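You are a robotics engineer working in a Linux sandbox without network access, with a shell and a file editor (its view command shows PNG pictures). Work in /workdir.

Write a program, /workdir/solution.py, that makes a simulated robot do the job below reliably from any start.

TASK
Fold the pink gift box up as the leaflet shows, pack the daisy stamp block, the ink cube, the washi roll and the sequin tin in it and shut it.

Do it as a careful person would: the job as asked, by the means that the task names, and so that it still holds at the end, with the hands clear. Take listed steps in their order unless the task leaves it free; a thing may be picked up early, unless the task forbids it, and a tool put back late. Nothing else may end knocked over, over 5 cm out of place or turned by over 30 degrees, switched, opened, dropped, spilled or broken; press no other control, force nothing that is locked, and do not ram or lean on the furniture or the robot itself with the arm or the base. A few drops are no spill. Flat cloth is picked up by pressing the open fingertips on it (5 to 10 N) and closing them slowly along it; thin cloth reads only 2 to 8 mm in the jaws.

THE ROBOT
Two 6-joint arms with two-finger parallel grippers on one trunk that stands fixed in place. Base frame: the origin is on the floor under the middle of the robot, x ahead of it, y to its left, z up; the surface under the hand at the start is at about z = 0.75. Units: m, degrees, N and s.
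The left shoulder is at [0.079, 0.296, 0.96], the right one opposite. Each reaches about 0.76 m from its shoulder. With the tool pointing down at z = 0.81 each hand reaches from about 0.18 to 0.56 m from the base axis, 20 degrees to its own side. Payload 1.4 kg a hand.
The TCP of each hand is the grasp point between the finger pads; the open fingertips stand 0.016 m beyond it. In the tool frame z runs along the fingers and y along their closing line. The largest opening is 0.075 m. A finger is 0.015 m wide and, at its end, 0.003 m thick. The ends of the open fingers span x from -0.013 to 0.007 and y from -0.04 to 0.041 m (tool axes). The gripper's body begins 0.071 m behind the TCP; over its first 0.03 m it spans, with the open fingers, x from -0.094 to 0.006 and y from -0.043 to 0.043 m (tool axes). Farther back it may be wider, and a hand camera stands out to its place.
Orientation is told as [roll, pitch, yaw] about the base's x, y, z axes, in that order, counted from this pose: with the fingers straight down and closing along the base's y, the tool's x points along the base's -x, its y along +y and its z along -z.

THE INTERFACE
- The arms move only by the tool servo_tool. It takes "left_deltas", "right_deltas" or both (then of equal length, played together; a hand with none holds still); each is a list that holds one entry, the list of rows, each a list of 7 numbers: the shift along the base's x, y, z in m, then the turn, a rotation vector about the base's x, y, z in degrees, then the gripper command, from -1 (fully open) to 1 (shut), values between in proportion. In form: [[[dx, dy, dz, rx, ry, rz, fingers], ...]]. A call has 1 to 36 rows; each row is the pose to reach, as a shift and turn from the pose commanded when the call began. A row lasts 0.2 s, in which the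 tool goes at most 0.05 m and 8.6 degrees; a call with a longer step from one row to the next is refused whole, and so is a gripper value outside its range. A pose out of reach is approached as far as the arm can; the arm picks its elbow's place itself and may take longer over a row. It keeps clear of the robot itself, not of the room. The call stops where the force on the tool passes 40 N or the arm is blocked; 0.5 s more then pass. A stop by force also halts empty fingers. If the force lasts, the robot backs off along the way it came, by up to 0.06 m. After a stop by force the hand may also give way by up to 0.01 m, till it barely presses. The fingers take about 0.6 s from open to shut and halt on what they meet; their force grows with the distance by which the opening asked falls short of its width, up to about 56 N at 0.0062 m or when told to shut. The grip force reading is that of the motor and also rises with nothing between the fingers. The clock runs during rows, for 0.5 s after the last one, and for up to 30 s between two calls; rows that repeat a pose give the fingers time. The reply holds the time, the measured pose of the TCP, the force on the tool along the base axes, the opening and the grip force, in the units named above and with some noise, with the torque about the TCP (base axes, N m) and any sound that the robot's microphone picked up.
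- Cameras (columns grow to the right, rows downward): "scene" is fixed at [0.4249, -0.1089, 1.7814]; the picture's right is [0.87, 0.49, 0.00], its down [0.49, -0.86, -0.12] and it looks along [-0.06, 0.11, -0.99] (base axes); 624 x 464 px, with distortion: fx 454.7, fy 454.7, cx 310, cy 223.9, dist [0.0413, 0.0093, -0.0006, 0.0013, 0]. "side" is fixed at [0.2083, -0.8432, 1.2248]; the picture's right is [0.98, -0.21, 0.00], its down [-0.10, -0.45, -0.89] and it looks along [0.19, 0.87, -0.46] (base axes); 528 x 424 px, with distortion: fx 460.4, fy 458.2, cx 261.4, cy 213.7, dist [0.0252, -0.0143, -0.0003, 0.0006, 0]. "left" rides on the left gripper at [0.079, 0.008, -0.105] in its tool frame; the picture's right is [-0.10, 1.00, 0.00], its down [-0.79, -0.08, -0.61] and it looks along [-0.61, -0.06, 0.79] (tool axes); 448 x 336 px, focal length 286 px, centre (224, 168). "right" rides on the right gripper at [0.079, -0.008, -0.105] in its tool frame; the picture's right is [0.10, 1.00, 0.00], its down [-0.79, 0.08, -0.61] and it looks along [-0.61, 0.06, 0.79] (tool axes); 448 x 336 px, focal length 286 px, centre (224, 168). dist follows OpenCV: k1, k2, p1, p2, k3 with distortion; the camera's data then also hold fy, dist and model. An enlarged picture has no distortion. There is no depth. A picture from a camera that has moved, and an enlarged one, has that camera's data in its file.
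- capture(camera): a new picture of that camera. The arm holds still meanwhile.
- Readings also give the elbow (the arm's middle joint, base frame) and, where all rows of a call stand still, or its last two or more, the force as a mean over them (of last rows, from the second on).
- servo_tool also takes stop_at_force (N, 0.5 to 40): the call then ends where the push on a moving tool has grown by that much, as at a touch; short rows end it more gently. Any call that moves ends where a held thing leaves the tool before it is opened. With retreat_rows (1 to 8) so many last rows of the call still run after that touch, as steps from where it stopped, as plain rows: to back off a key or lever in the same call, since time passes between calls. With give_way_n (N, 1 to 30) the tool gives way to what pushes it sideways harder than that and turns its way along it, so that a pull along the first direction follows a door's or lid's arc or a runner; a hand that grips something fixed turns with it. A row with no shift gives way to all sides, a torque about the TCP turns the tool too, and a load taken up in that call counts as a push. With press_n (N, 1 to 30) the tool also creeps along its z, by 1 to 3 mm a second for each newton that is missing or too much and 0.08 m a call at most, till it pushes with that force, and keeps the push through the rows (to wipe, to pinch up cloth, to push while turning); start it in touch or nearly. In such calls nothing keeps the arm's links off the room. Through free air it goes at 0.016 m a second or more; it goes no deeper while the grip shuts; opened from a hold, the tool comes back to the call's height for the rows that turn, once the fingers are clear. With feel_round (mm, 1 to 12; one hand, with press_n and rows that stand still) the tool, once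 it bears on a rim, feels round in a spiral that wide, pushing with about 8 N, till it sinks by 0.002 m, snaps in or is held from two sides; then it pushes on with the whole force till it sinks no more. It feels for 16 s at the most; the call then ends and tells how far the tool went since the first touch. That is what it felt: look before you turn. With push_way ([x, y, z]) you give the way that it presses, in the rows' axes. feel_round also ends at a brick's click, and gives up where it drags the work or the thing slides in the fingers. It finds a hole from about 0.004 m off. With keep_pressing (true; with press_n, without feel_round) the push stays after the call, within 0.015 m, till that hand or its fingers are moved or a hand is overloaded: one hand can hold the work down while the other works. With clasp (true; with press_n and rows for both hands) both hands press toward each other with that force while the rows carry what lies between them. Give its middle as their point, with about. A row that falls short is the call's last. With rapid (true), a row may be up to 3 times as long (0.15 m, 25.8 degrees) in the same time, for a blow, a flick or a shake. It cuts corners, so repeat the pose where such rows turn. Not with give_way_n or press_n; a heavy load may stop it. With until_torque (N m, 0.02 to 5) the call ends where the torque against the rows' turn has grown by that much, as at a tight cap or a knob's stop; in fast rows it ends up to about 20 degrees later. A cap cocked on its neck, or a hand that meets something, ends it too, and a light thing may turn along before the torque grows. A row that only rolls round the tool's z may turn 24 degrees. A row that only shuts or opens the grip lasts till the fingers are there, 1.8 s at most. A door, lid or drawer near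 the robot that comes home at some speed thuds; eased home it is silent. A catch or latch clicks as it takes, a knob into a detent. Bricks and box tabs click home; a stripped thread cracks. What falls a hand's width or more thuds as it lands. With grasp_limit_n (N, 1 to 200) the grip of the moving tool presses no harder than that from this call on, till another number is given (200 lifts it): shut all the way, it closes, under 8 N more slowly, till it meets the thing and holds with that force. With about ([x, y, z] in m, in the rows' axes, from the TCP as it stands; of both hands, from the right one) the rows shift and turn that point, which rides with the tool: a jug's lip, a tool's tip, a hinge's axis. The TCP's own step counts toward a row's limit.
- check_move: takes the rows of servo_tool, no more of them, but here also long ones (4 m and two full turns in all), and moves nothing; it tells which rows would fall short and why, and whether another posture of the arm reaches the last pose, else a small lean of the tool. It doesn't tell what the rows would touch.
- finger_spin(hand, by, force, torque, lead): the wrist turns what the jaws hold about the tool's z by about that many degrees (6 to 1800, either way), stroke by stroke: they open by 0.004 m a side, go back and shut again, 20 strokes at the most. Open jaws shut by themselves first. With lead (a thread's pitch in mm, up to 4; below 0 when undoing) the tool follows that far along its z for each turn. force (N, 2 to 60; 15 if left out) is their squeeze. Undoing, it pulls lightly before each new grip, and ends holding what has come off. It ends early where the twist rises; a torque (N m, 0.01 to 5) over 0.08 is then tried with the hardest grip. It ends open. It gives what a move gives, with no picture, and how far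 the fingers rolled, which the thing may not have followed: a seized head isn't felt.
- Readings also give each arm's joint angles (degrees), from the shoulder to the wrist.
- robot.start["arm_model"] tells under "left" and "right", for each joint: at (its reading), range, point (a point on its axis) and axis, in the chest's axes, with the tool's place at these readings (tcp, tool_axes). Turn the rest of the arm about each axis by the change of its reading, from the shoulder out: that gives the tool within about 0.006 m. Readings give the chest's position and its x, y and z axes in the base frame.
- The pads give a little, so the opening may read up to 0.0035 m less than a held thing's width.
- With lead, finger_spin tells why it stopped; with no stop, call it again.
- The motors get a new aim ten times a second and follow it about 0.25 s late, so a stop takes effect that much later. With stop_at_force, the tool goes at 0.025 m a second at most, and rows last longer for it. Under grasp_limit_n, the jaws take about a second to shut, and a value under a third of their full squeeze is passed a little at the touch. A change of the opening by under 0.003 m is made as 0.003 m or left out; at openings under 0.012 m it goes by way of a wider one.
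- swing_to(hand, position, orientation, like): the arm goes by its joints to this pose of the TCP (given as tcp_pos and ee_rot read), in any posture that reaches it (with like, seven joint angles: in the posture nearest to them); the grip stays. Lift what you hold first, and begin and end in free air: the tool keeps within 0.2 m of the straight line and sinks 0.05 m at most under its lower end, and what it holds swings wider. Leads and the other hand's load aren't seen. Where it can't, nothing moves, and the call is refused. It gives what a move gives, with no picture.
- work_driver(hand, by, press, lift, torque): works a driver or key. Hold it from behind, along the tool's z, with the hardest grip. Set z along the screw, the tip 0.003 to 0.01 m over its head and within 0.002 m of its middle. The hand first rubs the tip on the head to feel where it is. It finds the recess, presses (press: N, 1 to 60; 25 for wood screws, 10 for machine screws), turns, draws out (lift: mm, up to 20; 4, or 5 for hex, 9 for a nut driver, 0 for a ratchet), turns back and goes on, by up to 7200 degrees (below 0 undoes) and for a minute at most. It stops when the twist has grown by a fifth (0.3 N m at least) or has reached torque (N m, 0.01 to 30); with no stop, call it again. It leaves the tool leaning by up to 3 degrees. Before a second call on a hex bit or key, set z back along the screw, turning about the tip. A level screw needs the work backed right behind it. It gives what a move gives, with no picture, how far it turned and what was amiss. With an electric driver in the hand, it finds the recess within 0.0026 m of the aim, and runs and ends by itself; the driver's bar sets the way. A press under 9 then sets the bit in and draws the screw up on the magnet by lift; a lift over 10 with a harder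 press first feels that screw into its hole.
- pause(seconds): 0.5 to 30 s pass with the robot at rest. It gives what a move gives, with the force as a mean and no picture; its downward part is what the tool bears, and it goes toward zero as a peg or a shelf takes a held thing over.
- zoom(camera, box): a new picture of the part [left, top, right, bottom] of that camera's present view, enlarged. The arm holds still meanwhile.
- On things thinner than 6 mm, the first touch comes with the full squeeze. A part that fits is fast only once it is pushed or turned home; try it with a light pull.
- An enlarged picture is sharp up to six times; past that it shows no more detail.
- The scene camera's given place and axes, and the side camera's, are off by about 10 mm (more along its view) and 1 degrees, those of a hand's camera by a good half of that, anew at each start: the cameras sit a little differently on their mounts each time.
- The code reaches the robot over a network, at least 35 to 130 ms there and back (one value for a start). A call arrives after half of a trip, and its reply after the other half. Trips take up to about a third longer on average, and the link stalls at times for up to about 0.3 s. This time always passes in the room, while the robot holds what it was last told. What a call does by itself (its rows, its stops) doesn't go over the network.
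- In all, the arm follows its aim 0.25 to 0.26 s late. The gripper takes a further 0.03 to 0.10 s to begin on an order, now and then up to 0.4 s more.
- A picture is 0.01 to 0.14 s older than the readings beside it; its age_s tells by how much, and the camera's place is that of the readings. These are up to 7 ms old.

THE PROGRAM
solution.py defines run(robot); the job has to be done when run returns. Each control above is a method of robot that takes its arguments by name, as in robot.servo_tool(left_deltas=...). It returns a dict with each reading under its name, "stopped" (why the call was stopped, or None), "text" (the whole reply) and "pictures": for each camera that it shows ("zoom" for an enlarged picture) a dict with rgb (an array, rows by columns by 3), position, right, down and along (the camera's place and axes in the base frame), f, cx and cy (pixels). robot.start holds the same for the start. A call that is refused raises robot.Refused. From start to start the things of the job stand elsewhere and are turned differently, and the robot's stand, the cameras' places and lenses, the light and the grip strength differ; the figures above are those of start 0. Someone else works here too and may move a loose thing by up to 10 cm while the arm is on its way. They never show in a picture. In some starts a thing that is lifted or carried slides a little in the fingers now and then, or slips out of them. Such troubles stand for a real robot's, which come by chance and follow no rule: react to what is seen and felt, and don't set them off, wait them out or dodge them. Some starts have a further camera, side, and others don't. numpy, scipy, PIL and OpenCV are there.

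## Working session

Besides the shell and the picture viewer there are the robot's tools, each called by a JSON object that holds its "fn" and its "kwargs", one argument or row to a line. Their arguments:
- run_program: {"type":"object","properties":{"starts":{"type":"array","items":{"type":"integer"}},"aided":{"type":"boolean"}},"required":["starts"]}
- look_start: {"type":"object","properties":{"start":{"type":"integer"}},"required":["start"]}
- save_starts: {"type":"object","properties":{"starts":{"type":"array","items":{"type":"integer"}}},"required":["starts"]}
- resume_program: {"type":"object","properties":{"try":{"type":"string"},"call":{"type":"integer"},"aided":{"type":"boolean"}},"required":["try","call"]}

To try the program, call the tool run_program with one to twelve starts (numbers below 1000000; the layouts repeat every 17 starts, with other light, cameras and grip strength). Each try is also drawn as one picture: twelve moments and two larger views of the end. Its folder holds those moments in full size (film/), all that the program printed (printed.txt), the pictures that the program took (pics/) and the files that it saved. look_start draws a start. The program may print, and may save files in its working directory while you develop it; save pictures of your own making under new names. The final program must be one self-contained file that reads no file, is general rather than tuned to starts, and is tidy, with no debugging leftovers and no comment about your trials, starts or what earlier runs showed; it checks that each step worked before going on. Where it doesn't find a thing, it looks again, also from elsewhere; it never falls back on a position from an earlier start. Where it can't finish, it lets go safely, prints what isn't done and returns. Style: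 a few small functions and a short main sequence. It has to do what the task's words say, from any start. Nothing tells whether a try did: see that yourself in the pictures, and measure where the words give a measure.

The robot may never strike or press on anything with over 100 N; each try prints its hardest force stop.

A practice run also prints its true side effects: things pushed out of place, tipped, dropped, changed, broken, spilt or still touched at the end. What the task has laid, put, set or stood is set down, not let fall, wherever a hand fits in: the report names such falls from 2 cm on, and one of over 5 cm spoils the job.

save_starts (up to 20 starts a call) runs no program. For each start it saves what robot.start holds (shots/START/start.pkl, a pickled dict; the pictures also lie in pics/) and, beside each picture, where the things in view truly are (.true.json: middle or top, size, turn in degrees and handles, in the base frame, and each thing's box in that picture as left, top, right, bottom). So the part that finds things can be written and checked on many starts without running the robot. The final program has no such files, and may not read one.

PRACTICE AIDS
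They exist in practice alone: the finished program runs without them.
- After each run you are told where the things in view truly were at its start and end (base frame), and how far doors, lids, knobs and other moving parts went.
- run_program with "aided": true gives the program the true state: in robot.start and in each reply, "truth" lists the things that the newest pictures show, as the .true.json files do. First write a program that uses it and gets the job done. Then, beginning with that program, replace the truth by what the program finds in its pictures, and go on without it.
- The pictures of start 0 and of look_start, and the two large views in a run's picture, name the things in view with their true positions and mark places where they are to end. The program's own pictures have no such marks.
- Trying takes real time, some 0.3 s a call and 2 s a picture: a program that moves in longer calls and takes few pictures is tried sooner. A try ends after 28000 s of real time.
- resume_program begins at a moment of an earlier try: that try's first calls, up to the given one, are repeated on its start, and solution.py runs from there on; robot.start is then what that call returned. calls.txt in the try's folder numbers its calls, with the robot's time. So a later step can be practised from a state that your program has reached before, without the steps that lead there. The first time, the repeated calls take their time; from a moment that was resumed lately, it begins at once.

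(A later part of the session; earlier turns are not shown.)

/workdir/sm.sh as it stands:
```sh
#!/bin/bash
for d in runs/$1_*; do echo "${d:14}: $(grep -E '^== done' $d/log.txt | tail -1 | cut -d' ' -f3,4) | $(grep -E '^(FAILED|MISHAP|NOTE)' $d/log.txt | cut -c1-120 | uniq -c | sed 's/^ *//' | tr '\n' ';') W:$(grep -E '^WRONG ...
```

{"fn": "run_program", "kwargs": {
  "starts": [167,173,139,162,133,130,77,122],
  "aided": true
}}

```text
start 167: the program ran to its end; ended at 1670 s after 707 calls; force stops 0; side effects: none; picture: runs/138_start167/film.png
truly, at the start (base frame, m): pink gift box middle [0.51, -0.159, 0.751], turned 166.0 degrees; daisy stamp block middle [0.635, 0.145, 0.768], turned -128.0 degrees; pink gift box inside top [0.509, -0.16, 0.753], turned 166.0 degrees; ink cube middle [0.581, 0.085, 0.768], turned -138.0 degrees; washi roll middle [0.568, 0.205, 0.768], turned 48.0 degrees; sequin tin middle [0.514, 0.145, 0.767], turned -122.0 degrees; pink gift box right side middle [0.393, -0.129, 0.751], turned to 0.0 degrees (shut 90.0, open 0.0); pink gift box right front ear middle [0.421, -0.02, 0.751], turned to -0.0 degrees (shut 90.0, open 0.0); pink gift box right back ear middle [0.366, -0.236, 0.751], turned to 0.0 degrees (shut 90.0, open 0.0); pink gift box front wall middle [0.537, -0.051, 0.751], turned to -0.0 degrees (shut 90.0, open 0.0); pink gift box right lid wing middle [0.349, -0.344, 0.751], turned to 0.0 degrees (shut 90.0, open 0.0); pink gift box wall top middle [0.544, -0.025, 0.751], turned to -0.0 degrees (shut 90.0, open 0.0); pink gift box back wall middle [0.483, -0.266, 0.751], turned to -0.0 degrees (shut 90.0, open 0.0); pink gift box inner wall middle [0.55, 0.001, 0.751], turned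 to 0.0 degrees (shut 90.0, open 0.0); pink gift box lid middle [0.457, -0.368, 0.751], turned to 0.0 degrees (shut 90.0, open 0.0)
truly, at the end (base frame, m): pink gift box middle [0.392, -0.148, 0.751], turned -180.0 degrees; daisy stamp block middle [0.348, -0.182, 0.763], turned -179.0 degrees; pink gift box inside top [0.392, -0.15, 0.753], turned -180.0 degrees; ink cube middle [0.43, -0.176, 0.763], turned -164.0 degrees; washi roll middle [0.349, -0.12, 0.763], turned -52.0 degrees; sequin tin middle [0.43, -0.122, 0.762], turned -167.0 degrees; pink gift box right back ear middle [0.323, -0.232, 0.776], turned to 89.4 degrees (shut 90.0, open 0.0); pink gift box back wall middle [0.393, -0.236, 0.776], turned to 87.4 degrees (shut 90.0, open 0.0); pink gift box left back ear middle [0.462, -0.231, 0.776], turned to 89.4 degrees (shut 90.0, open 0.0); pink gift box right lid wing middle [0.301, -0.153, 0.781], turned to 94.2 degrees (shut 90.0, open 0.0); pink gift box right side middle [0.295, -0.149, 0.776], turned to 89.6 degrees (shut 90.0, open 0.0); pink gift box lid middle [0.392, -0.156, 0.799], turned to 92.7 degrees (shut 90.0, open 0.0)
truly, parts that move: pink gift box right side turns from 90 (shut) to 0 (open) degrees: 0 at the start, 0 to 143.8 on the way, 89.6 at the end; pink gift box right front ear turns from 90 (shut) to 0 (open) degrees: -0 at the start, -21.7 to 144 on the way, 89.6 at the end; pink gift box right back ear turns from 90 (shut) to 0 (open) degrees: 0 at the start, -21.7 to 151.8 on the way, 89.4 at the end; pink gift box front wall turns from 90 (shut) to 0 (open) degrees: -0 at the start, -0.1 to 90.9 on the way, 89.4 at the end; pink gift box right lid wing turns from 90 (shut) to 0 (open) degrees: 0 at the start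, 0 to 157.8 on the way, 94.2 at the end; pink gift box wall top turns from 90 (shut) to 0 (open) degrees: -0 at the start, -0 to 98.5 on the way, 91.2 at the end; pink gift box back wall turns from 90 (shut) to 0 (open) degrees: -0 at the start, -0.5 to 90.5 on the way, 87.4 at the end; pink gift box inner wall turns from 90 (shut) to 0 (open) degrees: 0 at the start, 0 to 109 on the way, 87.9 at the end

start 173: the program ran to its end; ended at 1729 s after 756 calls; force stops 0; side effects: none; picture: runs/138_start173/film.png
truly, at the start (base frame, m): pink gift box middle [0.552, -0.21, 0.751], turned 159.0 degrees; daisy stamp block middle [0.492, 0.154, 0.768], turned -45.0 degrees; pink gift box inside top [0.551, -0.212, 0.753], turned 159.0 degrees; ink cube middle [0.544, 0.093, 0.768], turned -55.0 degrees; washi roll middle [0.424, 0.095, 0.768], turned 131.0 degrees; sequin tin middle [0.476, 0.034, 0.767], turned -39.0 degrees; pink gift box right side middle [0.439, -0.167, 0.751], turned to 0.0 degrees (shut 90.0, open 0.0); pink gift box right back ear middle [0.4, -0.27, 0.751], turned to 0.0 degrees (shut 90.0, open 0.0); pink gift box right front ear middle [0.479, -0.062, 0.751], turned to -0.0 degrees (shut 90.0, open 0.0); pink gift box right lid wing middle [0.37, -0.375, 0.751], turned to 0.0 degrees (shut 90.0, open 0.0); pink gift box back wall middle [0.512, -0.313, 0.751], turned to -0.0 degrees (shut 90.0, open 0.0); pink gift box front wall middle [0.591, -0.106, 0.751], turned to -0.0 degrees (shut 90.0, open 0.0); order board middle [0.484, 0.094, 0.754], turned -49.0 degrees; pink gift box wall top middle [0.601, -0.081, 0.751], turned to -0.0 degrees (shut 90.0, open 0.0); pink gift box lid middle [0.475, -0.412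, 0.751], turned to 0.0 degrees (shut 90.0, open 0.0); pink gift box inner wall middle [0.611, -0.056, 0.751], turned to 0.0 degrees (shut 90.0, open 0.0)
truly, at the end (base frame, m): pink gift box middle [0.417, -0.135, 0.751], turned -179.0 degrees; daisy stamp block middle [0.379, -0.178, 0.763], turned -73.0 degrees; pink gift box inside top [0.417, -0.136, 0.753], turned -179.0 degrees; ink cube middle [0.459, -0.172, 0.763], turned -72.0 degrees; washi roll middle [0.378, -0.121, 0.763], turned 82.0 degrees; sequin tin middle [0.458, -0.116, 0.762], turned -74.0 degrees; pink gift box right back ear middle [0.349, -0.22, 0.776], turned to 89.4 degrees (shut 90.0, open 0.0); pink gift box back wall middle [0.419, -0.222, 0.776], turned to 87.5 degrees (shut 90.0, open 0.0); pink gift box right lid wing middle [0.326, -0.142, 0.777], turned to 93.3 degrees (shut 90.0, open 0.0); pink gift box left back ear middle [0.488, -0.216, 0.775], turned to 89.5 degrees (shut 90.0, open 0.0); pink gift box right side middle [0.32, -0.137, 0.776], turned to 89.6 degrees (shut 90.0, open 0.0)
truly, parts that move: pink gift box right side turns from 90 (shut) to 0 (open) degrees: 0 at the start, 0 to 143.7 on the way, 89.6 at the end; pink gift box right back ear turns from 90 (shut) to 0 (open) degrees: 0 at the start, -21.4 to 151.8 on the way, 89.4 at the end; pink gift box right front ear turns from 90 (shut) to 0 (open) degrees: -0 at the start, -21.4 to 152 on the way, 89.6 at the end; pink gift box right lid wing turns from 90 (shut) to 0 (open) degrees: 0 at the start, 0 to 156.5 on the way, 93.3 at the end; pink gift box back wall turns from 90 (shut) to 0 (open) degrees: -0 at the start, -0.7 to 90.5 on the way, 87.5 at the end; pink gift box front wall turns from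 90 (shut) to 0 (open) degrees: -0 at the start, -0.1 to 91.2 on the way, 89.4 at the end; pink gift box wall top turns from 90 (shut) to 0 (open) degrees: -0 at the start, -0 to 98 on the way, 92.5 at the end; pink gift box lid turns from 90 (shut) to 0 (open) degrees: 0 at the start, -0.6 to 94.8 on the way, 94.8 at the end

start 139: the program ran to its end; ended at 1667 s after 714 calls; force stops 0; side effects: none; picture: runs/138_start139/film.png
truly, at the start (base frame, m): pink gift box middle [0.552, -0.21, 0.751], turned 159.0 degrees; daisy stamp block middle [0.492, 0.154, 0.768], turned -45.0 degrees; pink gift box inside top [0.551, -0.211, 0.753], turned 159.0 degrees; ink cube middle [0.544, 0.093, 0.768], turned -55.0 degrees; washi roll middle [0.424, 0.095, 0.768], turned 131.0 degrees; sequin tin middle [0.476, 0.034, 0.767], turned -39.0 degrees; pink gift box right side middle [0.439, -0.167, 0.751], turned to 0.0 degrees (shut 90.0, open 0.0); pink gift box right back ear middle [0.4, -0.27, 0.751], turned to 0.0 degrees (shut 90.0, open 0.0); pink gift box right front ear middle [0.48, -0.062, 0.751], turned to -0.0 degrees (shut 90.0, open 0.0); pink gift box right lid wing middle [0.37, -0.375, 0.751], turned to 0.0 degrees (shut 90.0, open 0.0); pink gift box back wall middle [0.513, -0.313, 0.751], turned to -0.0 degrees (shut 90.0, open 0.0); pink gift box front wall middle [0.592, -0.106, 0.751], turned to -0.0 degrees (shut 90.0, open 0.0); order board middle [0.484, 0.094, 0.754], turned -49.0 degrees; pink gift box wall top middle [0.601, -0.081, 0.751], turned to -0.0 degrees (shut 90.0, open 0.0); pink gift box lid middle [0.475, -0.412, 0.751], turned to 0.0 degrees (shut 90.0, open 0.0); pink gift box inner wall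 middle [0.611, -0.056, 0.751], turned to 0.0 degrees (shut 90.0, open 0.0)
truly, at the end (base frame, m): pink gift box middle [0.414, -0.132, 0.751], turned -178.0 degrees; daisy stamp block middle [0.378, -0.174, 0.763], turned -73.0 degrees; pink gift box inside top [0.414, -0.134, 0.753], turned -178.0 degrees; ink cube middle [0.453, -0.146, 0.763], turned -74.0 degrees; washi roll middle [0.376, -0.115, 0.763], turned 83.0 degrees; sequin tin middle [0.459, -0.098, 0.762], turned -58.0 degrees; pink gift box right back ear middle [0.347, -0.218, 0.776], turned to 89.4 degrees (shut 90.0, open 0.0); pink gift box back wall middle [0.417, -0.22, 0.776], turned to 87.5 degrees (shut 90.0, open 0.0); pink gift box right lid wing middle [0.324, -0.14, 0.778], turned to 94.5 degrees (shut 90.0, open 0.0); pink gift box left back ear middle [0.486, -0.213, 0.775], turned to 89.5 degrees (shut 90.0, open 0.0); pink gift box right side middle [0.317, -0.136, 0.776], turned to 89.8 degrees (shut 90.0, open 0.0)
truly, parts that move: pink gift box right side turns from 90 (shut) to 0 (open) degrees: 0 at the start, 0 to 146.4 on the way, 89.8 at the end; pink gift box right back ear turns from 90 (shut) to 0 (open) degrees: 0 at the start, -27.9 to 149.8 on the way, 89.4 at the end; pink gift box right front ear turns from 90 (shut) to 0 (open) degrees: -0 at the start, -27.9 to 149.8 on the way, 89.6 at the end; pink gift box right lid wing turns from 90 (shut) to 0 (open) degrees: 0 at the start, 0 to 158.4 on the way, 94.5 at the end; pink gift box back wall turns from 90 (shut) to 0 (open) degrees: -0 at the start, -0.2 to 90.5 on the way, 87.5 at the end; pink gift box front wall turns from 90 (shut) to 0 (open) degrees: -0 at the start, -0.1 to 90.9 on the way, 89.4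 at the end; pink gift box wall top turns from 90 (shut) to 0 (open) degrees: -0 at the start, -0 to 98.4 on the way, 94.1 at the end; pink gift box lid turns from 90 (shut) to 0 (open) degrees: 0 at the start, -0.6 to 94.8 on the way, 94.6 at the end

start 162: the program ran to its end; ended at 1893 s after 799 calls; force stops 0; side effects: none; picture: runs/138_start162/film.png
truly, at the start (base frame, m): pink gift box middle [0.398, -0.153, 0.751], turned -177.0 degrees; daisy stamp block middle [0.499, 0.195, 0.768], turned -88.0 degrees; pink gift box inside top [0.398, -0.155, 0.753], turned -177.0 degrees; ink cube middle [0.497, 0.115, 0.768], turned -98.0 degrees; washi roll middle [0.409, 0.198, 0.768], turned 88.0 degrees; sequin tin middle [0.407, 0.118, 0.767], turned -82.0 degrees; order board middle [0.453, 0.156, 0.754], turned -92.0 degrees; pink gift box right side middle [0.278, -0.16, 0.751], turned to 0.0 degrees (shut 90.0, open 0.0); pink gift box inner wall middle [0.389, 0.012, 0.751], turned to 0.0 degrees (shut 90.0, open 0.0); pink gift box right front ear middle [0.272, -0.047, 0.751], turned to -0.0 degrees (shut 90.0, open 0.0); pink gift box wall top middle [0.391, -0.015, 0.751], turned to -0.0 degrees (shut 90.0, open 0.0); pink gift box front wall middle [0.392, -0.043, 0.751], turned to -0.0 degrees (shut 90.0, open 0.0); pink gift box right back ear middle [0.284, -0.27, 0.751], turned to 0.0 degrees (shut 90.0, open 0.0); pink gift box back wall middle [0.404, -0.264, 0.751], turned to -0.0 degrees (shut 90.0, open 0.0); pink gift box left side middle [0.519, -0.147, 0.751], turned to 0.0 degrees (shut 90.0, open 0.0); pink gift box left front ear middle [0.513, -0.035, 0.751], turned to -0.0 degrees (shut 90.0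, open 0.0)
truly, at the end (base frame, m): pink gift box middle [0.389, -0.145, 0.751], turned 180.0 degrees; daisy stamp block middle [0.351, -0.177, 0.763], turned 180.0 degrees; pink gift box inside top [0.389, -0.147, 0.753], turned 180.0 degrees; ink cube middle [0.429, -0.173, 0.763], turned -150.0 degrees; washi roll middle [0.351, -0.115, 0.763], turned 28.0 degrees; sequin tin middle [0.429, -0.116, 0.762], turned -137.0 degrees; pink gift box right back ear middle [0.319, -0.228, 0.776], turned to 89.4 degrees (shut 90.0, open 0.0); pink gift box back wall middle [0.389, -0.233, 0.776], turned to 87.5 degrees (shut 90.0, open 0.0); pink gift box left back ear middle [0.458, -0.229, 0.776], turned to 89.4 degrees (shut 90.0, open 0.0); pink gift box right lid wing middle [0.298, -0.149, 0.777], turned to 92.4 degrees (shut 90.0, open 0.0); pink gift box right side middle [0.293, -0.144, 0.776], turned to 89.6 degrees (shut 90.0, open 0.0); pink gift box lid middle [0.389, -0.152, 0.796], turned to 94.8 degrees (shut 90.0, open 0.0)
truly, parts that move: pink gift box right side turns from 90 (shut) to 0 (open) degrees: 0 at the start, 0 to 143.7 on the way, 89.6 at the end; pink gift box inner wall turns from 90 (shut) to 0 (open) degrees: 0 at the start, -1.2 to 109.5 on the way, 88.3 at the end; pink gift box right front ear turns from 90 (shut) to 0 (open) degrees: -0 at the start, -21.3 to 150.9 on the way, 89.6 at the end; pink gift box wall top turns from 90 (shut) to 0 (open) degrees: -0 at the start, -0 to 98.1 on the way, 90.9 at the end; pink gift box front wall turns from 90 (shut) to 0 (open) degrees: -0 at the start, -0.1 to 91.1 on the way, 89.4 at the end; pink gift box right back ear turns from 90 (shut) to 0 (open) degrees: 0 at the start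, -21.3 to 151.1 on the way, 89.4 at the end; pink gift box back wall turns from 90 (shut) to 0 (open) degrees: -0 at the start, -0.2 to 90.5 on the way, 87.5 at the end; pink gift box left side turns from 90 (shut) to 0 (open) degrees: 0 at the start, 0 to 141.1 on the way, 89.6 at the end

start 133: the program ran to its end; ended at 1854 s after 779 calls; force stops 0; side effects: none; picture: runs/138_start133/film.png
truly, at the start (base frame, m): pink gift box middle [0.51, -0.159, 0.751], turned 166.0 degrees; daisy stamp block middle [0.635, 0.144, 0.768], turned -128.0 degrees; pink gift box inside top [0.509, -0.16, 0.753], turned 166.0 degrees; ink cube middle [0.581, 0.085, 0.768], turned -138.0 degrees; washi roll middle [0.568, 0.205, 0.768], turned 48.0 degrees; sequin tin middle [0.514, 0.145, 0.767], turned -122.0 degrees; pink gift box right side middle [0.393, -0.129, 0.751], turned to 0.0 degrees (shut 90.0, open 0.0); pink gift box right back ear middle [0.366, -0.236, 0.751], turned to 0.0 degrees (shut 90.0, open 0.0); pink gift box right front ear middle [0.421, -0.02, 0.751], turned to -0.0 degrees (shut 90.0, open 0.0); pink gift box right lid wing middle [0.349, -0.344, 0.751], turned to 0.0 degrees (shut 90.0, open 0.0); pink gift box back wall middle [0.483, -0.266, 0.751], turned to -0.0 degrees (shut 90.0, open 0.0); pink gift box front wall middle [0.537, -0.051, 0.751], turned to -0.0 degrees (shut 90.0, open 0.0); pink gift box wall top middle [0.544, -0.025, 0.751], turned to -0.0 degrees (shut 90.0, open 0.0); pink gift box lid middle [0.457, -0.368, 0.751], turned to 0.0 degrees (shut 90.0, open 0.0); pink gift box inner wall middle [0.55, 0.001, 0.751], turned to 0.0 degrees (shut 90.0, open 0.0); pink gift box left side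 middle [0.627, -0.188, 0.751], turned to 0.0 degrees (shut 90.0, open 0.0)
truly, at the end (base frame, m): pink gift box middle [0.39, -0.139, 0.751], turned -176.0 degrees; daisy stamp block middle [0.352, -0.173, 0.763], turned -176.0 degrees; pink gift box inside top [0.39, -0.14, 0.753], turned -176.0 degrees; ink cube middle [0.43, -0.163, 0.763], turned -161.0 degrees; washi roll middle [0.347, -0.11, 0.763], turned -20.0 degrees; sequin tin middle [0.428, -0.108, 0.762], turned -180.0 degrees; pink gift box right back ear middle [0.327, -0.227, 0.776], turned to 89.4 degrees (shut 90.0, open 0.0); pink gift box back wall middle [0.396, -0.226, 0.776], turned to 87.5 degrees (shut 90.0, open 0.0); pink gift box left back ear middle [0.466, -0.217, 0.776], turned to 89.4 degrees (shut 90.0, open 0.0); pink gift box right lid wing middle [0.3, -0.15, 0.778], turned to 94.2 degrees (shut 90.0, open 0.0); pink gift box right side middle [0.294, -0.145, 0.776], turned to 89.6 degrees (shut 90.0, open 0.0)
truly, parts that move: pink gift box right side turns from 90 (shut) to 0 (open) degrees: 0 at the start, 0 to 142.9 on the way, 89.6 at the end; pink gift box right back ear turns from 90 (shut) to 0 (open) degrees: 0 at the start, -19.1 to 150.4 on the way, 89.4 at the end; pink gift box right front ear turns from 90 (shut) to 0 (open) degrees: -0 at the start, -19.2 to 148.1 on the way, 89.6 at the end; pink gift box right lid wing turns from 90 (shut) to 0 (open) degrees: 0 at the start, 0 to 157.8 on the way, 94.2 at the end; pink gift box back wall turns from 90 (shut) to 0 (open) degrees: -0 at the start, -0.6 to 90.5 on the way, 87.5 at the end; pink gift box front wall turns from 90 (shut) to 0 (open) degrees: -0 at the start, -0.1 to 90.8 on the way, 89.4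 at the end; pink gift box wall top turns from 90 (shut) to 0 (open) degrees: -0 at the start, -0 to 98.5 on the way, 90 at the end; pink gift box lid turns from 90 (shut) to 0 (open) degrees: 0 at the start, -0.4 to 94.8 on the way, 94.8 at the end

start 130: the program ran to its end; ended at 1622 s after 696 calls; force stops 0; side effects: none; picture: runs/138_start130/film.png
truly, at the start (base frame, m): pink gift box middle [0.488, -0.3, 0.751], turned 168.0 degrees; daisy stamp block middle [0.515, 0.005, 0.768], turned 150.0 degrees; pink gift box inside top [0.488, -0.302, 0.753], turned 168.0 degrees; ink cube middle [0.449, 0.05, 0.768], turned 140.0 degrees; washi roll middle [0.565, 0.08, 0.768], turned -34.0 degrees; sequin tin middle [0.499, 0.125, 0.767], turned 156.0 degrees; pink gift box right side middle [0.37, -0.276, 0.751], turned to 0.0 degrees (shut 90.0, open 0.0); pink gift box right back ear middle [0.348, -0.384, 0.751], turned to 0.0 degrees (shut 90.0, open 0.0); pink gift box right front ear middle [0.392, -0.165, 0.751], turned to -0.0 degrees (shut 90.0, open 0.0); pink gift box back wall middle [0.466, -0.408, 0.751], turned to -0.0 degrees (shut 90.0, open 0.0); pink gift box front wall middle [0.51, -0.191, 0.751], turned to -0.0 degrees (shut 90.0, open 0.0); pink gift box wall top middle [0.516, -0.165, 0.751], turned to -0.0 degrees (shut 90.0, open 0.0); pink gift box inner wall middle [0.521, -0.138, 0.751], turned to 0.0 degrees (shut 90.0, open 0.0); pink gift box right lid wing middle [0.335, -0.493, 0.751], turned to 0.0 degrees (shut 90.0, open 0.0); pink gift box lid middle [0.444, -0.512, 0.751], turned to 0.0 degrees (shut 90.0, open 0.0); pink gift box left side middle [0.606, -0.324, 0.751], turned to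 0.0 degrees (shut 90.0, open 0.0)
truly, at the end (base frame, m): pink gift box middle [0.41, -0.136, 0.751], turned 178.0 degrees; daisy stamp block middle [0.368, -0.165, 0.763], turned 87.0 degrees; pink gift box inside top [0.41, -0.137, 0.753], turned 178.0 degrees; ink cube middle [0.451, -0.168, 0.763], turned 118.0 degrees; washi roll middle [0.371, -0.109, 0.763], turned -97.0 degrees; sequin tin middle [0.453, -0.116, 0.762], turned 108.0 degrees; pink gift box right back ear middle [0.338, -0.217, 0.776], turned to 89.4 degrees (shut 90.0, open 0.0); pink gift box back wall middle [0.407, -0.223, 0.776], turned to 87.5 degrees (shut 90.0, open 0.0); pink gift box left back ear middle [0.477, -0.221, 0.775], turned to 89.4 degrees (shut 90.0, open 0.0); pink gift box right lid wing middle [0.319, -0.137, 0.777], turned to 91.8 degrees (shut 90.0, open 0.0); pink gift box right side middle [0.314, -0.132, 0.776], turned to 89.8 degrees (shut 90.0, open 0.0); pink gift box lid middle [0.41, -0.143, 0.796], turned to 94.8 degrees (shut 90.0, open 0.0)
truly, parts that move: pink gift box right side turns from 90 (shut) to 0 (open) degrees: 0 at the start, 0 to 146.6 on the way, 89.8 at the end; pink gift box right back ear turns from 90 (shut) to 0 (open) degrees: 0 at the start, -27.9 to 150.7 on the way, 89.4 at the end; pink gift box right front ear turns from 90 (shut) to 0 (open) degrees: -0 at the start, -27.9 to 150.4 on the way, 89.6 at the end; pink gift box back wall turns from 90 (shut) to 0 (open) degrees: -0 at the start, -0.3 to 90.5 on the way, 87.5 at the end; pink gift box front wall turns from 90 (shut) to 0 (open) degrees: -0 at the start, -0.1 to 90.7 on the way, 89.4 at the end; pink gift box wall top turns from 90 (shut) to 0 (open) degrees: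 -0 at the start, -0 to 98.6 on the way, 94.7 at the end; pink gift box inner wall turns from 90 (shut) to 0 (open) degrees: 0 at the start, 0 to 107.9 on the way, 84.4 at the end; pink gift box right lid wing turns from 90 (shut) to 0 (open) degrees: 0 at the start, 0 to 153.9 on the way, 91.8 at the end

start 77: the program ran to its end; ended at 1546 s after 659 calls; force stops 0; side effects: none; picture: runs/138_start77/film.png
truly, at the start (base frame, m): pink gift box middle [0.398, -0.153, 0.751], turned -177.0 degrees; daisy stamp block middle [0.499, 0.195, 0.768], turned -88.0 degrees; pink gift box inside top [0.398, -0.155, 0.753], turned -177.0 degrees; ink cube middle [0.497, 0.115, 0.768], turned -98.0 degrees; washi roll middle [0.409, 0.198, 0.768], turned 88.0 degrees; sequin tin middle [0.407, 0.118, 0.767], turned -82.0 degrees; pink gift box right side middle [0.278, -0.16, 0.751], turned to 0.0 degrees (shut 90.0, open 0.0); pink gift box right front ear middle [0.272, -0.047, 0.751], turned to -0.0 degrees (shut 90.0, open 0.0); pink gift box front wall middle [0.392, -0.043, 0.751], turned to -0.0 degrees (shut 90.0, open 0.0); pink gift box wall top middle [0.391, -0.015, 0.751], turned to -0.0 degrees (shut 90.0, open 0.0); pink gift box inner wall middle [0.389, 0.012, 0.751], turned to 0.0 degrees (shut 90.0, open 0.0); pink gift box right back ear middle [0.284, -0.27, 0.751], turned to 0.0 degrees (shut 90.0, open 0.0); pink gift box back wall middle [0.404, -0.264, 0.751], turned to -0.0 degrees (shut 90.0, open 0.0); pink gift box left side middle [0.519, -0.147, 0.751], turned to 0.0 degrees (shut 90.0, open 0.0); pink gift box left front ear middle [0.513, -0.035, 0.751], turned to -0.0 degrees (shut 90.0, open 0.0);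 pink gift box left back ear middle [0.524, -0.257, 0.751], turned to 0.0 degrees (shut 90.0, open 0.0)
truly, at the end (base frame, m): pink gift box middle [0.389, -0.152, 0.751], turned -178.0 degrees; daisy stamp block middle [0.35, -0.185, 0.763], turned -162.0 degrees; pink gift box inside top [0.389, -0.154, 0.753], turned -178.0 degrees; ink cube middle [0.431, -0.178, 0.763], turned -162.0 degrees; washi roll middle [0.35, -0.124, 0.763], turned 28.0 degrees; sequin tin middle [0.427, -0.122, 0.762], turned -115.0 degrees; pink gift box right back ear middle [0.323, -0.239, 0.776], turned to 89.4 degrees (shut 90.0, open 0.0); pink gift box back wall middle [0.393, -0.24, 0.776], turned to 87.5 degrees (shut 90.0, open 0.0); pink gift box left back ear middle [0.462, -0.233, 0.775], turned to 89.5 degrees (shut 90.0, open 0.0); pink gift box right lid wing middle [0.299, -0.161, 0.778], turned to 94.2 degrees (shut 90.0, open 0.0); pink gift box right side middle [0.292, -0.156, 0.776], turned to 89.6 degrees (shut 90.0, open 0.0); pink gift box lid middle [0.389, -0.16, 0.796], turned to 94.8 degrees (shut 90.0, open 0.0)
truly, parts that move: pink gift box right side turns from 90 (shut) to 0 (open) degrees: 0 at the start, 0 to 144.6 on the way, 89.6 at the end; pink gift box right front ear turns from 90 (shut) to 0 (open) degrees: -0 at the start, -23.9 to 152.4 on the way, 89.6 at the end; pink gift box front wall turns from 90 (shut) to 0 (open) degrees: -0 at the start, -0.1 to 90.7 on the way, 89.4 at the end; pink gift box wall top turns from 90 (shut) to 0 (open) degrees: -0 at the start, -0 to 98.4 on the way, 90.5 at the end; pink gift box inner wall turns from 90 (shut) to 0 (open) degrees: 0 at the start, 0 to 111.2 on the way, 88.7 at the end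; pink gift box right back ear turns from 90 (shut) to 0 (open) degrees: 0 at the start, -23.9 to 149 on the way, 89.4 at the end; pink gift box back wall turns from 90 (shut) to 0 (open) degrees: -0 at the start, -0.4 to 90.5 on the way, 87.5 at the end; pink gift box left side turns from 90 (shut) to 0 (open) degrees: 0 at the start, 0 to 145.3 on the way, 90.5 at the end

start 122: the program ran to its end; ended at 1660 s after 719 calls; force stops 0; side effects: none; picture: runs/138_start122/film.png
truly, at the start (base frame, m): pink gift box middle [0.552, -0.21, 0.751], turned 159.0 degrees; daisy stamp block middle [0.492, 0.154, 0.768], turned -45.0 degrees; pink gift box inside top [0.551, -0.212, 0.753], turned 159.0 degrees; ink cube middle [0.544, 0.093, 0.768], turned -55.0 degrees; washi roll middle [0.424, 0.095, 0.768], turned 131.0 degrees; sequin tin middle [0.476, 0.034, 0.767], turned -39.0 degrees; pink gift box right back ear middle [0.4, -0.27, 0.751], turned to 0.0 degrees (shut 90.0, open 0.0); pink gift box right side middle [0.439, -0.167, 0.751], turned to 0.0 degrees (shut 90.0, open 0.0); pink gift box right lid wing middle [0.37, -0.375, 0.751], turned to 0.0 degrees (shut 90.0, open 0.0); pink gift box right front ear middle [0.479, -0.062, 0.751], turned to -0.0 degrees (shut 90.0, open 0.0); pink gift box back wall middle [0.512, -0.313, 0.751], turned to -0.0 degrees (shut 90.0, open 0.0); pink gift box lid middle [0.475, -0.412, 0.751], turned to 0.0 degrees (shut 90.0, open 0.0); pink gift box front wall middle [0.591, -0.106, 0.751], turned to -0.0 degrees (shut 90.0, open 0.0); pink gift box wall top middle [0.601, -0.081, 0.751], turned to -0.0 degrees (shut 90.0, open 0.0); order board middle [0.484, 0.094, 0.754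], turned -49.0 degrees; pink gift box inner wall middle [0.611, -0.056, 0.751], turned to 0.0 degrees (shut 90.0, open 0.0)
truly, at the end (base frame, m): pink gift box middle [0.417, -0.144, 0.751], turned -179.0 degrees; daisy stamp block middle [0.376, -0.188, 0.763], turned -88.0 degrees; pink gift box inside top [0.417, -0.146, 0.753], turned -179.0 degrees; ink cube middle [0.457, -0.178, 0.763], turned -58.0 degrees; washi roll middle [0.377, -0.132, 0.763], turned 80.0 degrees; sequin tin middle [0.459, -0.126, 0.762], turned -68.0 degrees; pink gift box right back ear middle [0.349, -0.229, 0.776], turned to 89.4 degrees (shut 90.0, open 0.0); pink gift box back wall middle [0.419, -0.232, 0.776], turned to 87.5 degrees (shut 90.0, open 0.0); pink gift box right lid wing middle [0.326, -0.15, 0.777], turned to 93.0 degrees (shut 90.0, open 0.0); pink gift box left back ear middle [0.488, -0.226, 0.775], turned to 89.5 degrees (shut 90.0, open 0.0); pink gift box right side middle [0.321, -0.146, 0.776], turned to 89.7 degrees (shut 90.0, open 0.0); pink gift box lid middle [0.417, -0.151, 0.796], turned to 94.8 degrees (shut 90.0, open 0.0)
truly, parts that move: pink gift box right back ear turns from 90 (shut) to 0 (open) degrees: 0 at the start, -23.1 to 150.2 on the way, 89.4 at the end; pink gift box right side turns from 90 (shut) to 0 (open) degrees: 0 at the start, 0 to 144.3 on the way, 89.7 at the end; pink gift box right lid wing turns from 90 (shut) to 0 (open) degrees: 0 at the start, 0 to 155.8 on the way, 93 at the end; pink gift box right front ear turns from 90 (shut) to 0 (open) degrees: -0 at the start, -23.1 to 149.3 on the way, 89.6 at the end; pink gift box back wall turns from 90 (shut) to 0 (open) degrees: -0 at the start, -0.5 to 90.5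 on the way, 87.5 at the end; pink gift box lid turns from 90 (shut) to 0 (open) degrees: 0 at the start, -0.5 to 94.8 on the way, 94.8 at the end; pink gift box front wall turns from 90 (shut) to 0 (open) degrees: -0 at the start, -0.1 to 91.1 on the way, 89.4 at the end; pink gift box wall top turns from 90 (shut) to 0 (open) degrees: -0 at the start, -0 to 97.3 on the way, 91.7 at the end
```

```bash
cd /workdir; ./sm.sh 138; for d in runs/138_*; do echo "## $d $(cat $d/printed.txt)"; grep -E "^(felt|under)" $d/log.txt | cut -c1-120; sed -n '/== done 6/,$p' $d/log.txt | grep -vE "^(goal|felt|6 |12 |48 |64 |76 |79 |   cargo)" | cut -c1-130; done
```

```text
122: 7 shut_lid |  W:
130: 7 shut_lid | 1 NOTE nearer; W:top,
133: 7 shut_lid | 1 NOTE  the ink cube is not held well; W:near front ear,
139: 7 shut_lid |  W:
162: 7 shut_lid |  W:
167: 7 shut_lid | 1 NOTE  a finger came down on the washi roll; W:place,lid,back,
173: 7 shut_lid | 1 NOTE  the ink cube is not held well; W:top,
77: 7 shut_lid | 1 NOTE  the washi roll is not held well; W:lid,
## runs/138_start122 
felt 41 [-22.6 197.5  -5.1] [-4.6  5.7  6.5]
under l [-20 176   4] e [ 0 11 -3] F [-4  6  5] Ty-0.0 o0/9 box [1 0 0 0 0] inner:1
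felt 60 [ -0.2 127.8  -4. ] [-2.5  3.1  4.3]
== done 6 pack_things call 651 sim 1517 real 1642
  look#48 [ 430. -156.] -0.7 sc 192 off [0 1 0 0 0] back 33(33.5) #cam 
wall l [ 0 73 48] e [0 0 0] F [-1  1  2] Ty0.0 o42/1 box [0 1 0 0 0] 
hold l [-1 66 51] e [-1 -8  3] F [ 0  2 19] Ty-0.0 o44/9 box [0 1 0 0 0] inner:90 top:89
up r [ -2 -87 174] e [-2  1 -1] F [ 1 -2  0] Ty0.0 o0/22 box [0 1 0 0 0] front:90 inner:88 lid:7 top:91
30 r [ -1 -35 140] e [-1  3  2] F [ 1 -2  3] Ty0.0 o0/22 box [0 1 0 0 0] lid:31
60 r [ -2  -2 100] e [-2 -1 -1] F [ 0 -2  3] Ty0.0 o0/22 box [0 0 0 0 0] lid:60
horn l [ 0 71 43] e [ 0  1 -1] F [-1  1 -2] Ty-0.0 o34/0 box [0 0 0 0 0] front:89
70 r [-1  5 90] e [-1 -1  4] F [-2 -4  7] Ty0.1 o0/22 box [0 3 0 0 0] lid:67
levered l [ 4 81 39] e [ 4  6 -3] F [-2  3  0] Ty0.0 o18/0 box [3 7 0 0 0] flap:99
84 r [ 3 12 61] e [ 3 -1 -1] F [ 0 -1  6] Ty0.0 o0/22 box [3 7 0 1 0] back:87 flap:112 lid:89
pressed r [-3 13 51] e [-3  0 -1] F [ 0 -1  7] Ty0.1 o0/22 box [ 0 13  0  2  0] flap:85 lid:95 ns:90
  elsewhere? [-17.9 192.4   0.    0.    0.    4. ]
  look#49 [ 430. -144.] 1.4 sc 68 off [0 0 0 0 0] lid 94(94.8) back 87(87.5) flap 86(?) #cam [ 0.3  1.6 -0.6 -0.8 -0.1 -0.2]
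covered 1088
== done 7 shut_lid call 719 sim 1651 real 1879
## runs/138_start130 
felt 41 [-21.8 196.9   8.7] [-3.6  5.4  5.4]
under l [-14 176   6] e [ 6 11 -1] F [-4  5  1] Ty-0.0 o0/15 box [-1 -1  0  1  0] inner:3 top:22
felt 60 [  1.4 128.5  12.4] [-3.5  3.9  5.1]
== done 6 pack_things call 631 sim 1482 real 1579
  look#48 [ 420. -133.] -2.7 sc 190 off [-1  1  0  1  0] back 32(32.4) #cam 
wall l [ 3 75 45] e [0 0 0] F [-1  1  2] Ty0.0 o42/1 box [-1  1  0  1  0] 
hold l [ 3 71 50] e [ 0 -3  4] F [-2  5 22] Ty-0.1 o44/10 box [-1  1  0  1  0] inner:85 ns:90 top:94
up r [ -3 -88 174] e [-3  1 -2] F [ 2 -2 -1] Ty0.0 o0/8 box [-1  1  0  1  0] lid:7
30 r [ -2 -36 141] e [-2  3  4] F [ 0 -1  2] Ty-0.0 o0/8 box [-1  1  0  1  0] lid:30
60 r [ -2  -1 100] e [-2  0 -2] F [ 0 -1  2] Ty0.0 o0/8 box [-1  0  0  1  0] lid:61
horn l [ 1 71 44] e [ 1  0 -1] F [ 0  1 -1] Ty-0.0 o35/0 box [ 0 -1  0  0  0] lid:62
70 r [-1  4 90] e [-1 -3  4] F [-4 -6  7] Ty0.1 o0/8 box [1 0 0 1 0] lid:66
levered l [ 1 85 36] e [ 1 10 -5] F [-1  3 -1] Ty0.0 o18/0 box [5 8 0 2 0] flap:98
84 r [ 4 14 64] e [4 1 2] F [-1 -2  3] Ty0.0 o0/9 box [5 7 0 2 0] back:88 flap:110 lid:86
pressed r [-5 10 49] e [-5 -4 -3] F [ 0 -1  7] Ty0.1 o0/8 box [-2  5  0  2  0] flap:85 lid:95
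  elsewhere? [-16.3 181.3   0.    0.    0.    8. ]
  look#49 [ 420. -128.] -1.4 sc 65 off [-1  0  0  0  0] lid 95(94.8) back 85(87.5) flap 90(?) #cam 
covered 1104
== done 7 shut_lid call 696 sim 1613 real 1811
## runs/138_start133 
felt 41 [-22.1 196.4  10.5] [-1.6  3.6  5.4]
under l [-19 175   5] e [ 1 10 -3] F [-3  5  3] Ty-0.1 o0/11 box [0 0 0 0 0] inner:0
felt 60 [  0.9 127.2  14.3] [-1.4  3.1  3.4]
== done 6 pack_things call 715 sim 1713 real 1849
  look#54 [ 395. -153.] 0.4 sc 145 off [0 1 0 0 0] back 34(34.3) #cam 
wall l [ 2 73 47] e [0 0 0] F [-1  0  3] Ty0.0 o42/0 box [0 1 0 0 0] 
hold l [-4 64 51] e [-5 -9  4] F [-1  1 18] Ty-0.0 o44/9 box [0 1 0 0 0] inner:93 top:86
up r [ -4 -85 175] e [-4  3 -1] F [ 2 -3 -1] Ty-0.0 o0/10 box [0 1 1 0 0] inner:90 lid:7 top:89
30 r [ -3 -34 140] e [-3  4  2] F [ 0 -1  2] Ty-0.0 o0/10 box [0 1 1 0 0] back:90 lid:31
60 r [-3 -1 99] e [-3 -1 -2] F [ 0 -2  2] Ty-0.0 o0/10 box [0 1 0 0 0] lid:61
horn l [ 0 69 44] e [ 0 -1 -1] F [ 1 -1 -2] Ty-0.0 o34/0 box [-1 -1  0 -1  0] lid:63
70 r [-2  3 91] e [-2 -4  5] F [-3 -9 12] Ty0.1 o0/10 box [1 0 0 0 0] 
levered l [-1 84 36] e [-1  9 -6] F [-1  4  0] Ty-0.0 o18/0 box [7 9 0 2 0] flap:99 lid:67
84 r [ 4 13 62] e [4 0 0] F [1 0 5] Ty-0.0 o0/9 box [7 8 0 3 0] back:87 flap:111 lid:88
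pressed r [ 0 12 51] e [ 0 -2 -1] F [-2 -1  8] Ty0.0 o0/10 box [ 5 10  0  3  0] flap:85 lid:95 ns:90
  elsewhere? [ 96.9 145.4   0.    0.    0.  -32. ]
  look#55 [ 400. -146.] 3.3 sc 65 off [-1  3  0  0  0] lid 92(?) back 87(87.5) flap 86(?) #cam [ 0.6 -1.6  0.1  0.6  0.2  0.2]
covered 1104
== done 7 shut_lid call 779 sim 1844 real 2098
## runs/138_start139 
felt 41 [-24.2 196.2  -4.3] [-3.8  4.5  6. ]
under l [-18 175   5] e [ 2 10 -3] F [-4  6  4] Ty-0.0 o0/35 box [0 0 0 0 0] inner:2
felt 60 [ -0.3 128.2  -1.9] [-2.3  1.7  4.2]
== done 6 pack_things call 649 sim 1528 real 1578
  look#49 [ 425. -153.] 0.6 sc 141 off [-1  0  0  0  0] back 33(32.9) #cam 
wall l [ 3 72 46] e [0 0 0] F [-1  1  3] Ty0.0 o42/1 box [-1  0  0  0  0] 
hold l [ 4 67 52] e [ 1 -6  6] F [-1  7 21] Ty-0.1 o44/8 box [-1  0  0  0  0] front:91 inner:89 ns:89 top:90
up r [ -2 -88 174] e [-2  1 -2] F [ 2 -2  0] Ty0.0 o0/2 box [0 0 0 0 0] inner:85 lid:7 top:94
30 r [ -3 -34 140] e [-3  4  3] F [ 0 -1  2] Ty0.0 o0/2 box [0 0 0 0 0] lid:31
60 r [ -3  -2 100] e [-3 -1 -1] F [ 0 -1  2] Ty0.0 o0/2 box [0 0 0 0 0] lid:60
horn l [ 0 69 45] e [ 0 -1  0] F [-1  1  0] Ty0.0 o34/0 box [ 0 -1  0 -1  0] front:89
70 r [-2  5 90] e [-2 -2  4] F [-1 -6  8] Ty0.1 o0/2 box [ 0  1  0 -1  0] lid:66
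levered l [ 2 83 38] e [ 2  8 -4] F [-2  3  0] Ty0.0 o20/0 box [3 6 0 0 0] flap:99
84 r [ 2 13 61] e [ 2  0 -1] F [-1 -1  5] Ty0.0 o0/2 box [3 6 0 0 0] back:87 flap:110 lid:88
pressed r [-6 11 50] e [-6 -3 -2] F [-1 -1  6] Ty0.1 o0/2 box [-2  8  0  1  0] flap:85 lid:95
  elsewhere? [470.5 -14.8   0.    0.    0.  -16. ]
  look#50 [ 424. -145.] 1.9 sc 52 off [1 0 0 0 0] lid 93(?) back 87(87.5) flap 80(?) #cam [ 0.7  2.8 -0.4 -1.2  0.  -0.1]
covered 1072
== done 7 shut_lid call 714 sim 1657 real 1811
## runs/138_start162 
felt 41 [-20.  197.3   2.1] [-1.1  4.2  4.5]
under l [-20 175   5] e [ 0 11 -3] F [-4  4  3] Ty-0.0 o0/38 box [1 0 0 0 0] inner:0
felt 60 [  0.1 129.1   4. ] [-1.4  1.3  2.7]
== done 6 pack_things call 734 sim 1751 real 1887
  look#53 [ 377. -153.] -2.1 sc 108 off [1 1 0 1 0] back 32(32.8) #cam 
wall l [ 3 73 47] e [0 0 0] F [-1  0  3] Ty0.0 o42/1 box [1 1 0 0 0] 
hold l [-1 64 50] e [-4 -9  3] F [ 0  0 18] Ty-0.0 o44/9 box [1 1 0 1 0] inner:91 top:88
up r [ -3 -87 174] e [-3  1 -2] F [ 1 -3  0] Ty0.0 o0/32 box [1 1 1 1 0] inner:89 lid:7 top:90
30 r [ -3 -35 139] e [-3  3  2] F [ 0 -1  2] Ty0.0 o0/32 box [1 1 0 1 0] back:90 lid:30
60 r [ -3  -2 100] e [-3 -1 -1] F [-1 -1  2] Ty0.0 o0/32 box [1 1 0 1 0] lid:61
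horn l [ 1 70 46] e [ 1 -1  1] F [ 0  0 -1] Ty-0.0 o33/0 box [ 1 -1  0  1  0] lid:62
70 r [-2  3 89] e [-2 -4  4] F [-3 -6 10] Ty0.1 o0/31 box [ 2 -1  0  1  0] lid:68
levered l [ 3 80 40] e [ 3  5 -2] F [-1  3  1] Ty0.0 o20/0 box [6 5 0 1 0] flap:99 lid:69
84 r [ 2 12 63] e [ 2 -1  1] F [-2 -2  5] Ty0.0 o0/32 box [6 6 0 2 0] back:87 flap:111 lid:88
pressed r [-1 12 52] e [-1 -1  0] F [-1 -2  8] Ty0.0 o0/32 box [4 8 0 3 0] flap:85 lid:95 ns:90
  elsewhere? [126.9 172.6   0.    0.    0.  -32. ]
  look#54 [ 381. -146.] 0.1 sc 49 off [0 1 0 0 0] lid 94(94.8) back 85(87.5) flap 86(?) #cam 
covered 1168
== done 7 shut_lid call 799 sim 1883 real 2111
## runs/138_start167 
felt 41 [-22.5 194.7   3.5] [-1.4  3.7  4.7]
under l [-17 173   5] e [ 3  9 -2] F [-3  3  2] Ty-0.0 o0/10 box [ 0  1  0 -1  0] 
felt 60 [  0.2 126.6   5. ] [-1.1  3.5  3.2]
== done 6 pack_things call 646 sim 1532 real 1630
  look#49 [ 395. -157.] -0.4 sc 118 off [-1  1  0  0  0] back 33(33.8) #cam [ 0.8 -1.9 -0.8  0.7  0.   0. ]
wall l [ 2 73 52] e [0 0 0] F [-1  2  3] Ty0.0 o42/1 box [-1  1  0  0  0] 
hold l [-2 63 55] e [ -4 -10   3] F [-1  2 18] Ty-0.1 o43/8 box [-1  1  0  0  0] inner:92 top:87
up r [ -3 -86 175] e [-3  3 -1] F [ 3 -2  0] Ty0.0 o0/0 box [-1  1  0  0  0] inner:88 lid:7 ns:89 top:91
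30 r [ -2 -35 140] e [-2  4  2] F [-1 -1  2] Ty0.0 o0/1 box [-1  1  0  0  0] back:90 lid:31
60 r [-2 -1 99] e [-2  0 -2] F [ 0 -1  2] Ty0.0 o0/0 box [-1  1  0  0  0] lid:61
horn l [ 2 67 47] e [ 2 -3  2] F [0 0 0] Ty0.0 o34/0 box [-1  1  0  0  0] 
70 r [-2  5 88] e [-2 -2  2] F [-2 -4  6] Ty0.0 o0/1 box [-1  1  0  0  0] lid:69
levered l [ 3 75 42] e [3 0 0] F [-2  1  0] Ty-0.0 o19/0 box [1 5 0 0 0] flap:98 lid:70
84 r [ 0 12 62] e [ 0 -1  0] F [-1 -1  4] Ty0.0 o0/0 box [1 7 0 1 0] back:87 flap:111 lid:89
pressed r [-3 13 51] e [-3  0  0] F [-2 -1  8] Ty0.1 o0/1 box [ 0 12  0  1  0] flap:85 lid:95
  elsewhere? [ 97.3 153.1   0.    0.    0.  -32. ]
  look#50 [ 395. -151.] 1.2 sc 56 off [ 0  7  0 -1  0] lid 89(92.7) back 91(87.4) flap 80(?) #cam 
WRONG place
WRONG lid
WRONG back
covered 1136
== done 7 shut_lid call 707 sim 1661 real 1856
## runs/138_start173 
felt 41 [-22.9 196.5  -5.2] [-4.8  4.2  7.2]
under l [-21 175   5] e [-1 11 -3] F [-5  5  5] Ty-0.0 o0/30 box [0 0 0 0 0] inner:1
felt 60 [ -0.1 128.   -3.2] [-2.6  2.9  5. ]
== done 6 pack_things call 687 sim 1586 real 1681
  look#50 [ 424. -156.] 0.2 sc 188 off [-1  0  0  0  0] back 32(32.5) #cam 
wall l [ 0 73 48] e [0 0 0] F [-1  2  3] Ty0.1 o42/1 box [-1  0  0  0  0] 
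hold l [-1 66 52] e [-1 -7  4] F [ 1  2 18] Ty0.1 o44/8 box [-1  0  0  0  0] inner:90 top:89
up r [ -1 -87 174] e [-1  1 -2] F [ 2 -2  0] Ty-0.0 o0/33 box [-1  0  0  0  0] inner:87 lid:7 top:92
30 r [  1 -36 141] e [1 2 4] F [-1 -2  3] Ty0.0 o0/33 box [-1  0  0  0  0] lid:30
60 r [  1  -2 100] e [ 1 -2 -1] F [1 0 2] Ty0.0 o0/34 box [-1  0  0  0  0] lid:60
horn l [ 0 70 43] e [ 0  0 -1] F [ 0  0 -2] Ty-0.0 o33/0 box [-1 -1  0  0  0] 
70 r [ 1  5 88] e [ 1 -1  2] F [-2 -4  4] Ty0.0 o0/34 box [-1  1  0  0  0] lid:68
levered l [ 3 80 40] e [ 3  5 -2] F [-1  2  1] Ty-0.0 o18/0 box [1 5 0 0 0] flap:98 lid:67
84 r [ 3 12 62] e [ 3 -1  0] F [ 0 -1  5] Ty0.0 o0/34 box [1 6 0 1 0] back:87 flap:109 lid:88
pressed r [-2 12 50] e [-2 -1 -2] F [-1 -2  8] Ty0.0 o0/33 box [-1  9  0  1  0] flap:85 lid:95 nbe:90 ns:90
  elsewhere? [-32.3 188.3   0.    0.    0.    4. ]
  look#51 [ 423. -149.] 1.3 sc 59 off [ 1  0  0 -1  0] lid 94(?) back 87(87.5) flap 90(?) #cam [ 0.7  2.4 -0.6 -1.1  0.  -0.1]
covered 1088
== done 7 shut_lid call 756 sim 1720 real 1919
## runs/138_start77 
felt 41 [-23.9 198.4   1.6] [-2.5  6.2  8. ]
under l [-21 175   4] e [-1 10 -3] F [-5  6  5] Ty0.0 o0/36 box [1 0 0 1 0] inner:2
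felt 60 [  0.8 128.1   3. ] [-1.3  4.2  5.6]
== done 6 pack_things call 593 sim 1403 real 1547
  look#46 [ 379. -155.] -0.6 sc 120 off [0 0 0 0 0] back 32(32.4) #cam 
wall l [ 2 72 48] e [0 0 0] F [-1  1  2] Ty0.0 o42/0 box [0 0 0 0 0] 
hold l [-1 63 52] e [-4 -8  4] F [ 1  2 18] Ty0.0 o44/7 box [0 0 0 0 0] inner:94 top:85
IK short right 2 [-47.   53.1  69.2  85.   37.8 -44.5]
up r [ -3 -87 174] e [-3  2 -1] F [ 0 -1  0] Ty-0.0 o0/26 box [0 0 0 0 0] inner:90 lid:7 ns:89 top:89
30 r [  2 -37 141] e [2 1 4] F [ 1 -2  2] Ty0.0 o0/26 box [0 0 0 0 0] back:90 lid:29
60 r [  0  -1 101] e [ 0  0 -1] F [0 0 2] Ty0.0 o0/26 box [0 0 0 0 0] lid:60
horn l [ 2 70 46] e [ 2 -1  1] F [ 0 -1 -1] Ty-0.0 o33/0 box [ 0 -2  0  0  0] lid:62
70 r [ 0  2 89] e [ 0 -5  3] F [-3 -8 11] Ty0.1 o0/26 box [ 0 -2  0  0  0] lid:67
levered l [ 5 78 42] e [5 3 0] F [-2  3  0] Ty-0.0 o17/0 box [6 4 0 1 0] flap:98 inner:89 top:90
84 r [ 5 12 62] e [5 0 0] F [ 0 -1  6] Ty0.0 o0/26 box [5 6 0 2 0] back:87 flap:111 lid:88
pressed r [-1 13 51] e [-1 -1 -1] F [ 0 -1  7] Ty0.0 o0/26 box [ 2 10  0  2  0] flap:85 lid:95
  elsewhere? [ -7.5 190.8   0.    0.    0.    4. ]
  look#47 [ 382. -146.] 1.5 sc 39 off [0 3 0 0 0] lid 91(94.8) back 88(87.5) flap 80(?) #cam 
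WRONG lid
covered 1088
== done 7 shut_lid call 659 sim 1537 real 1778
```

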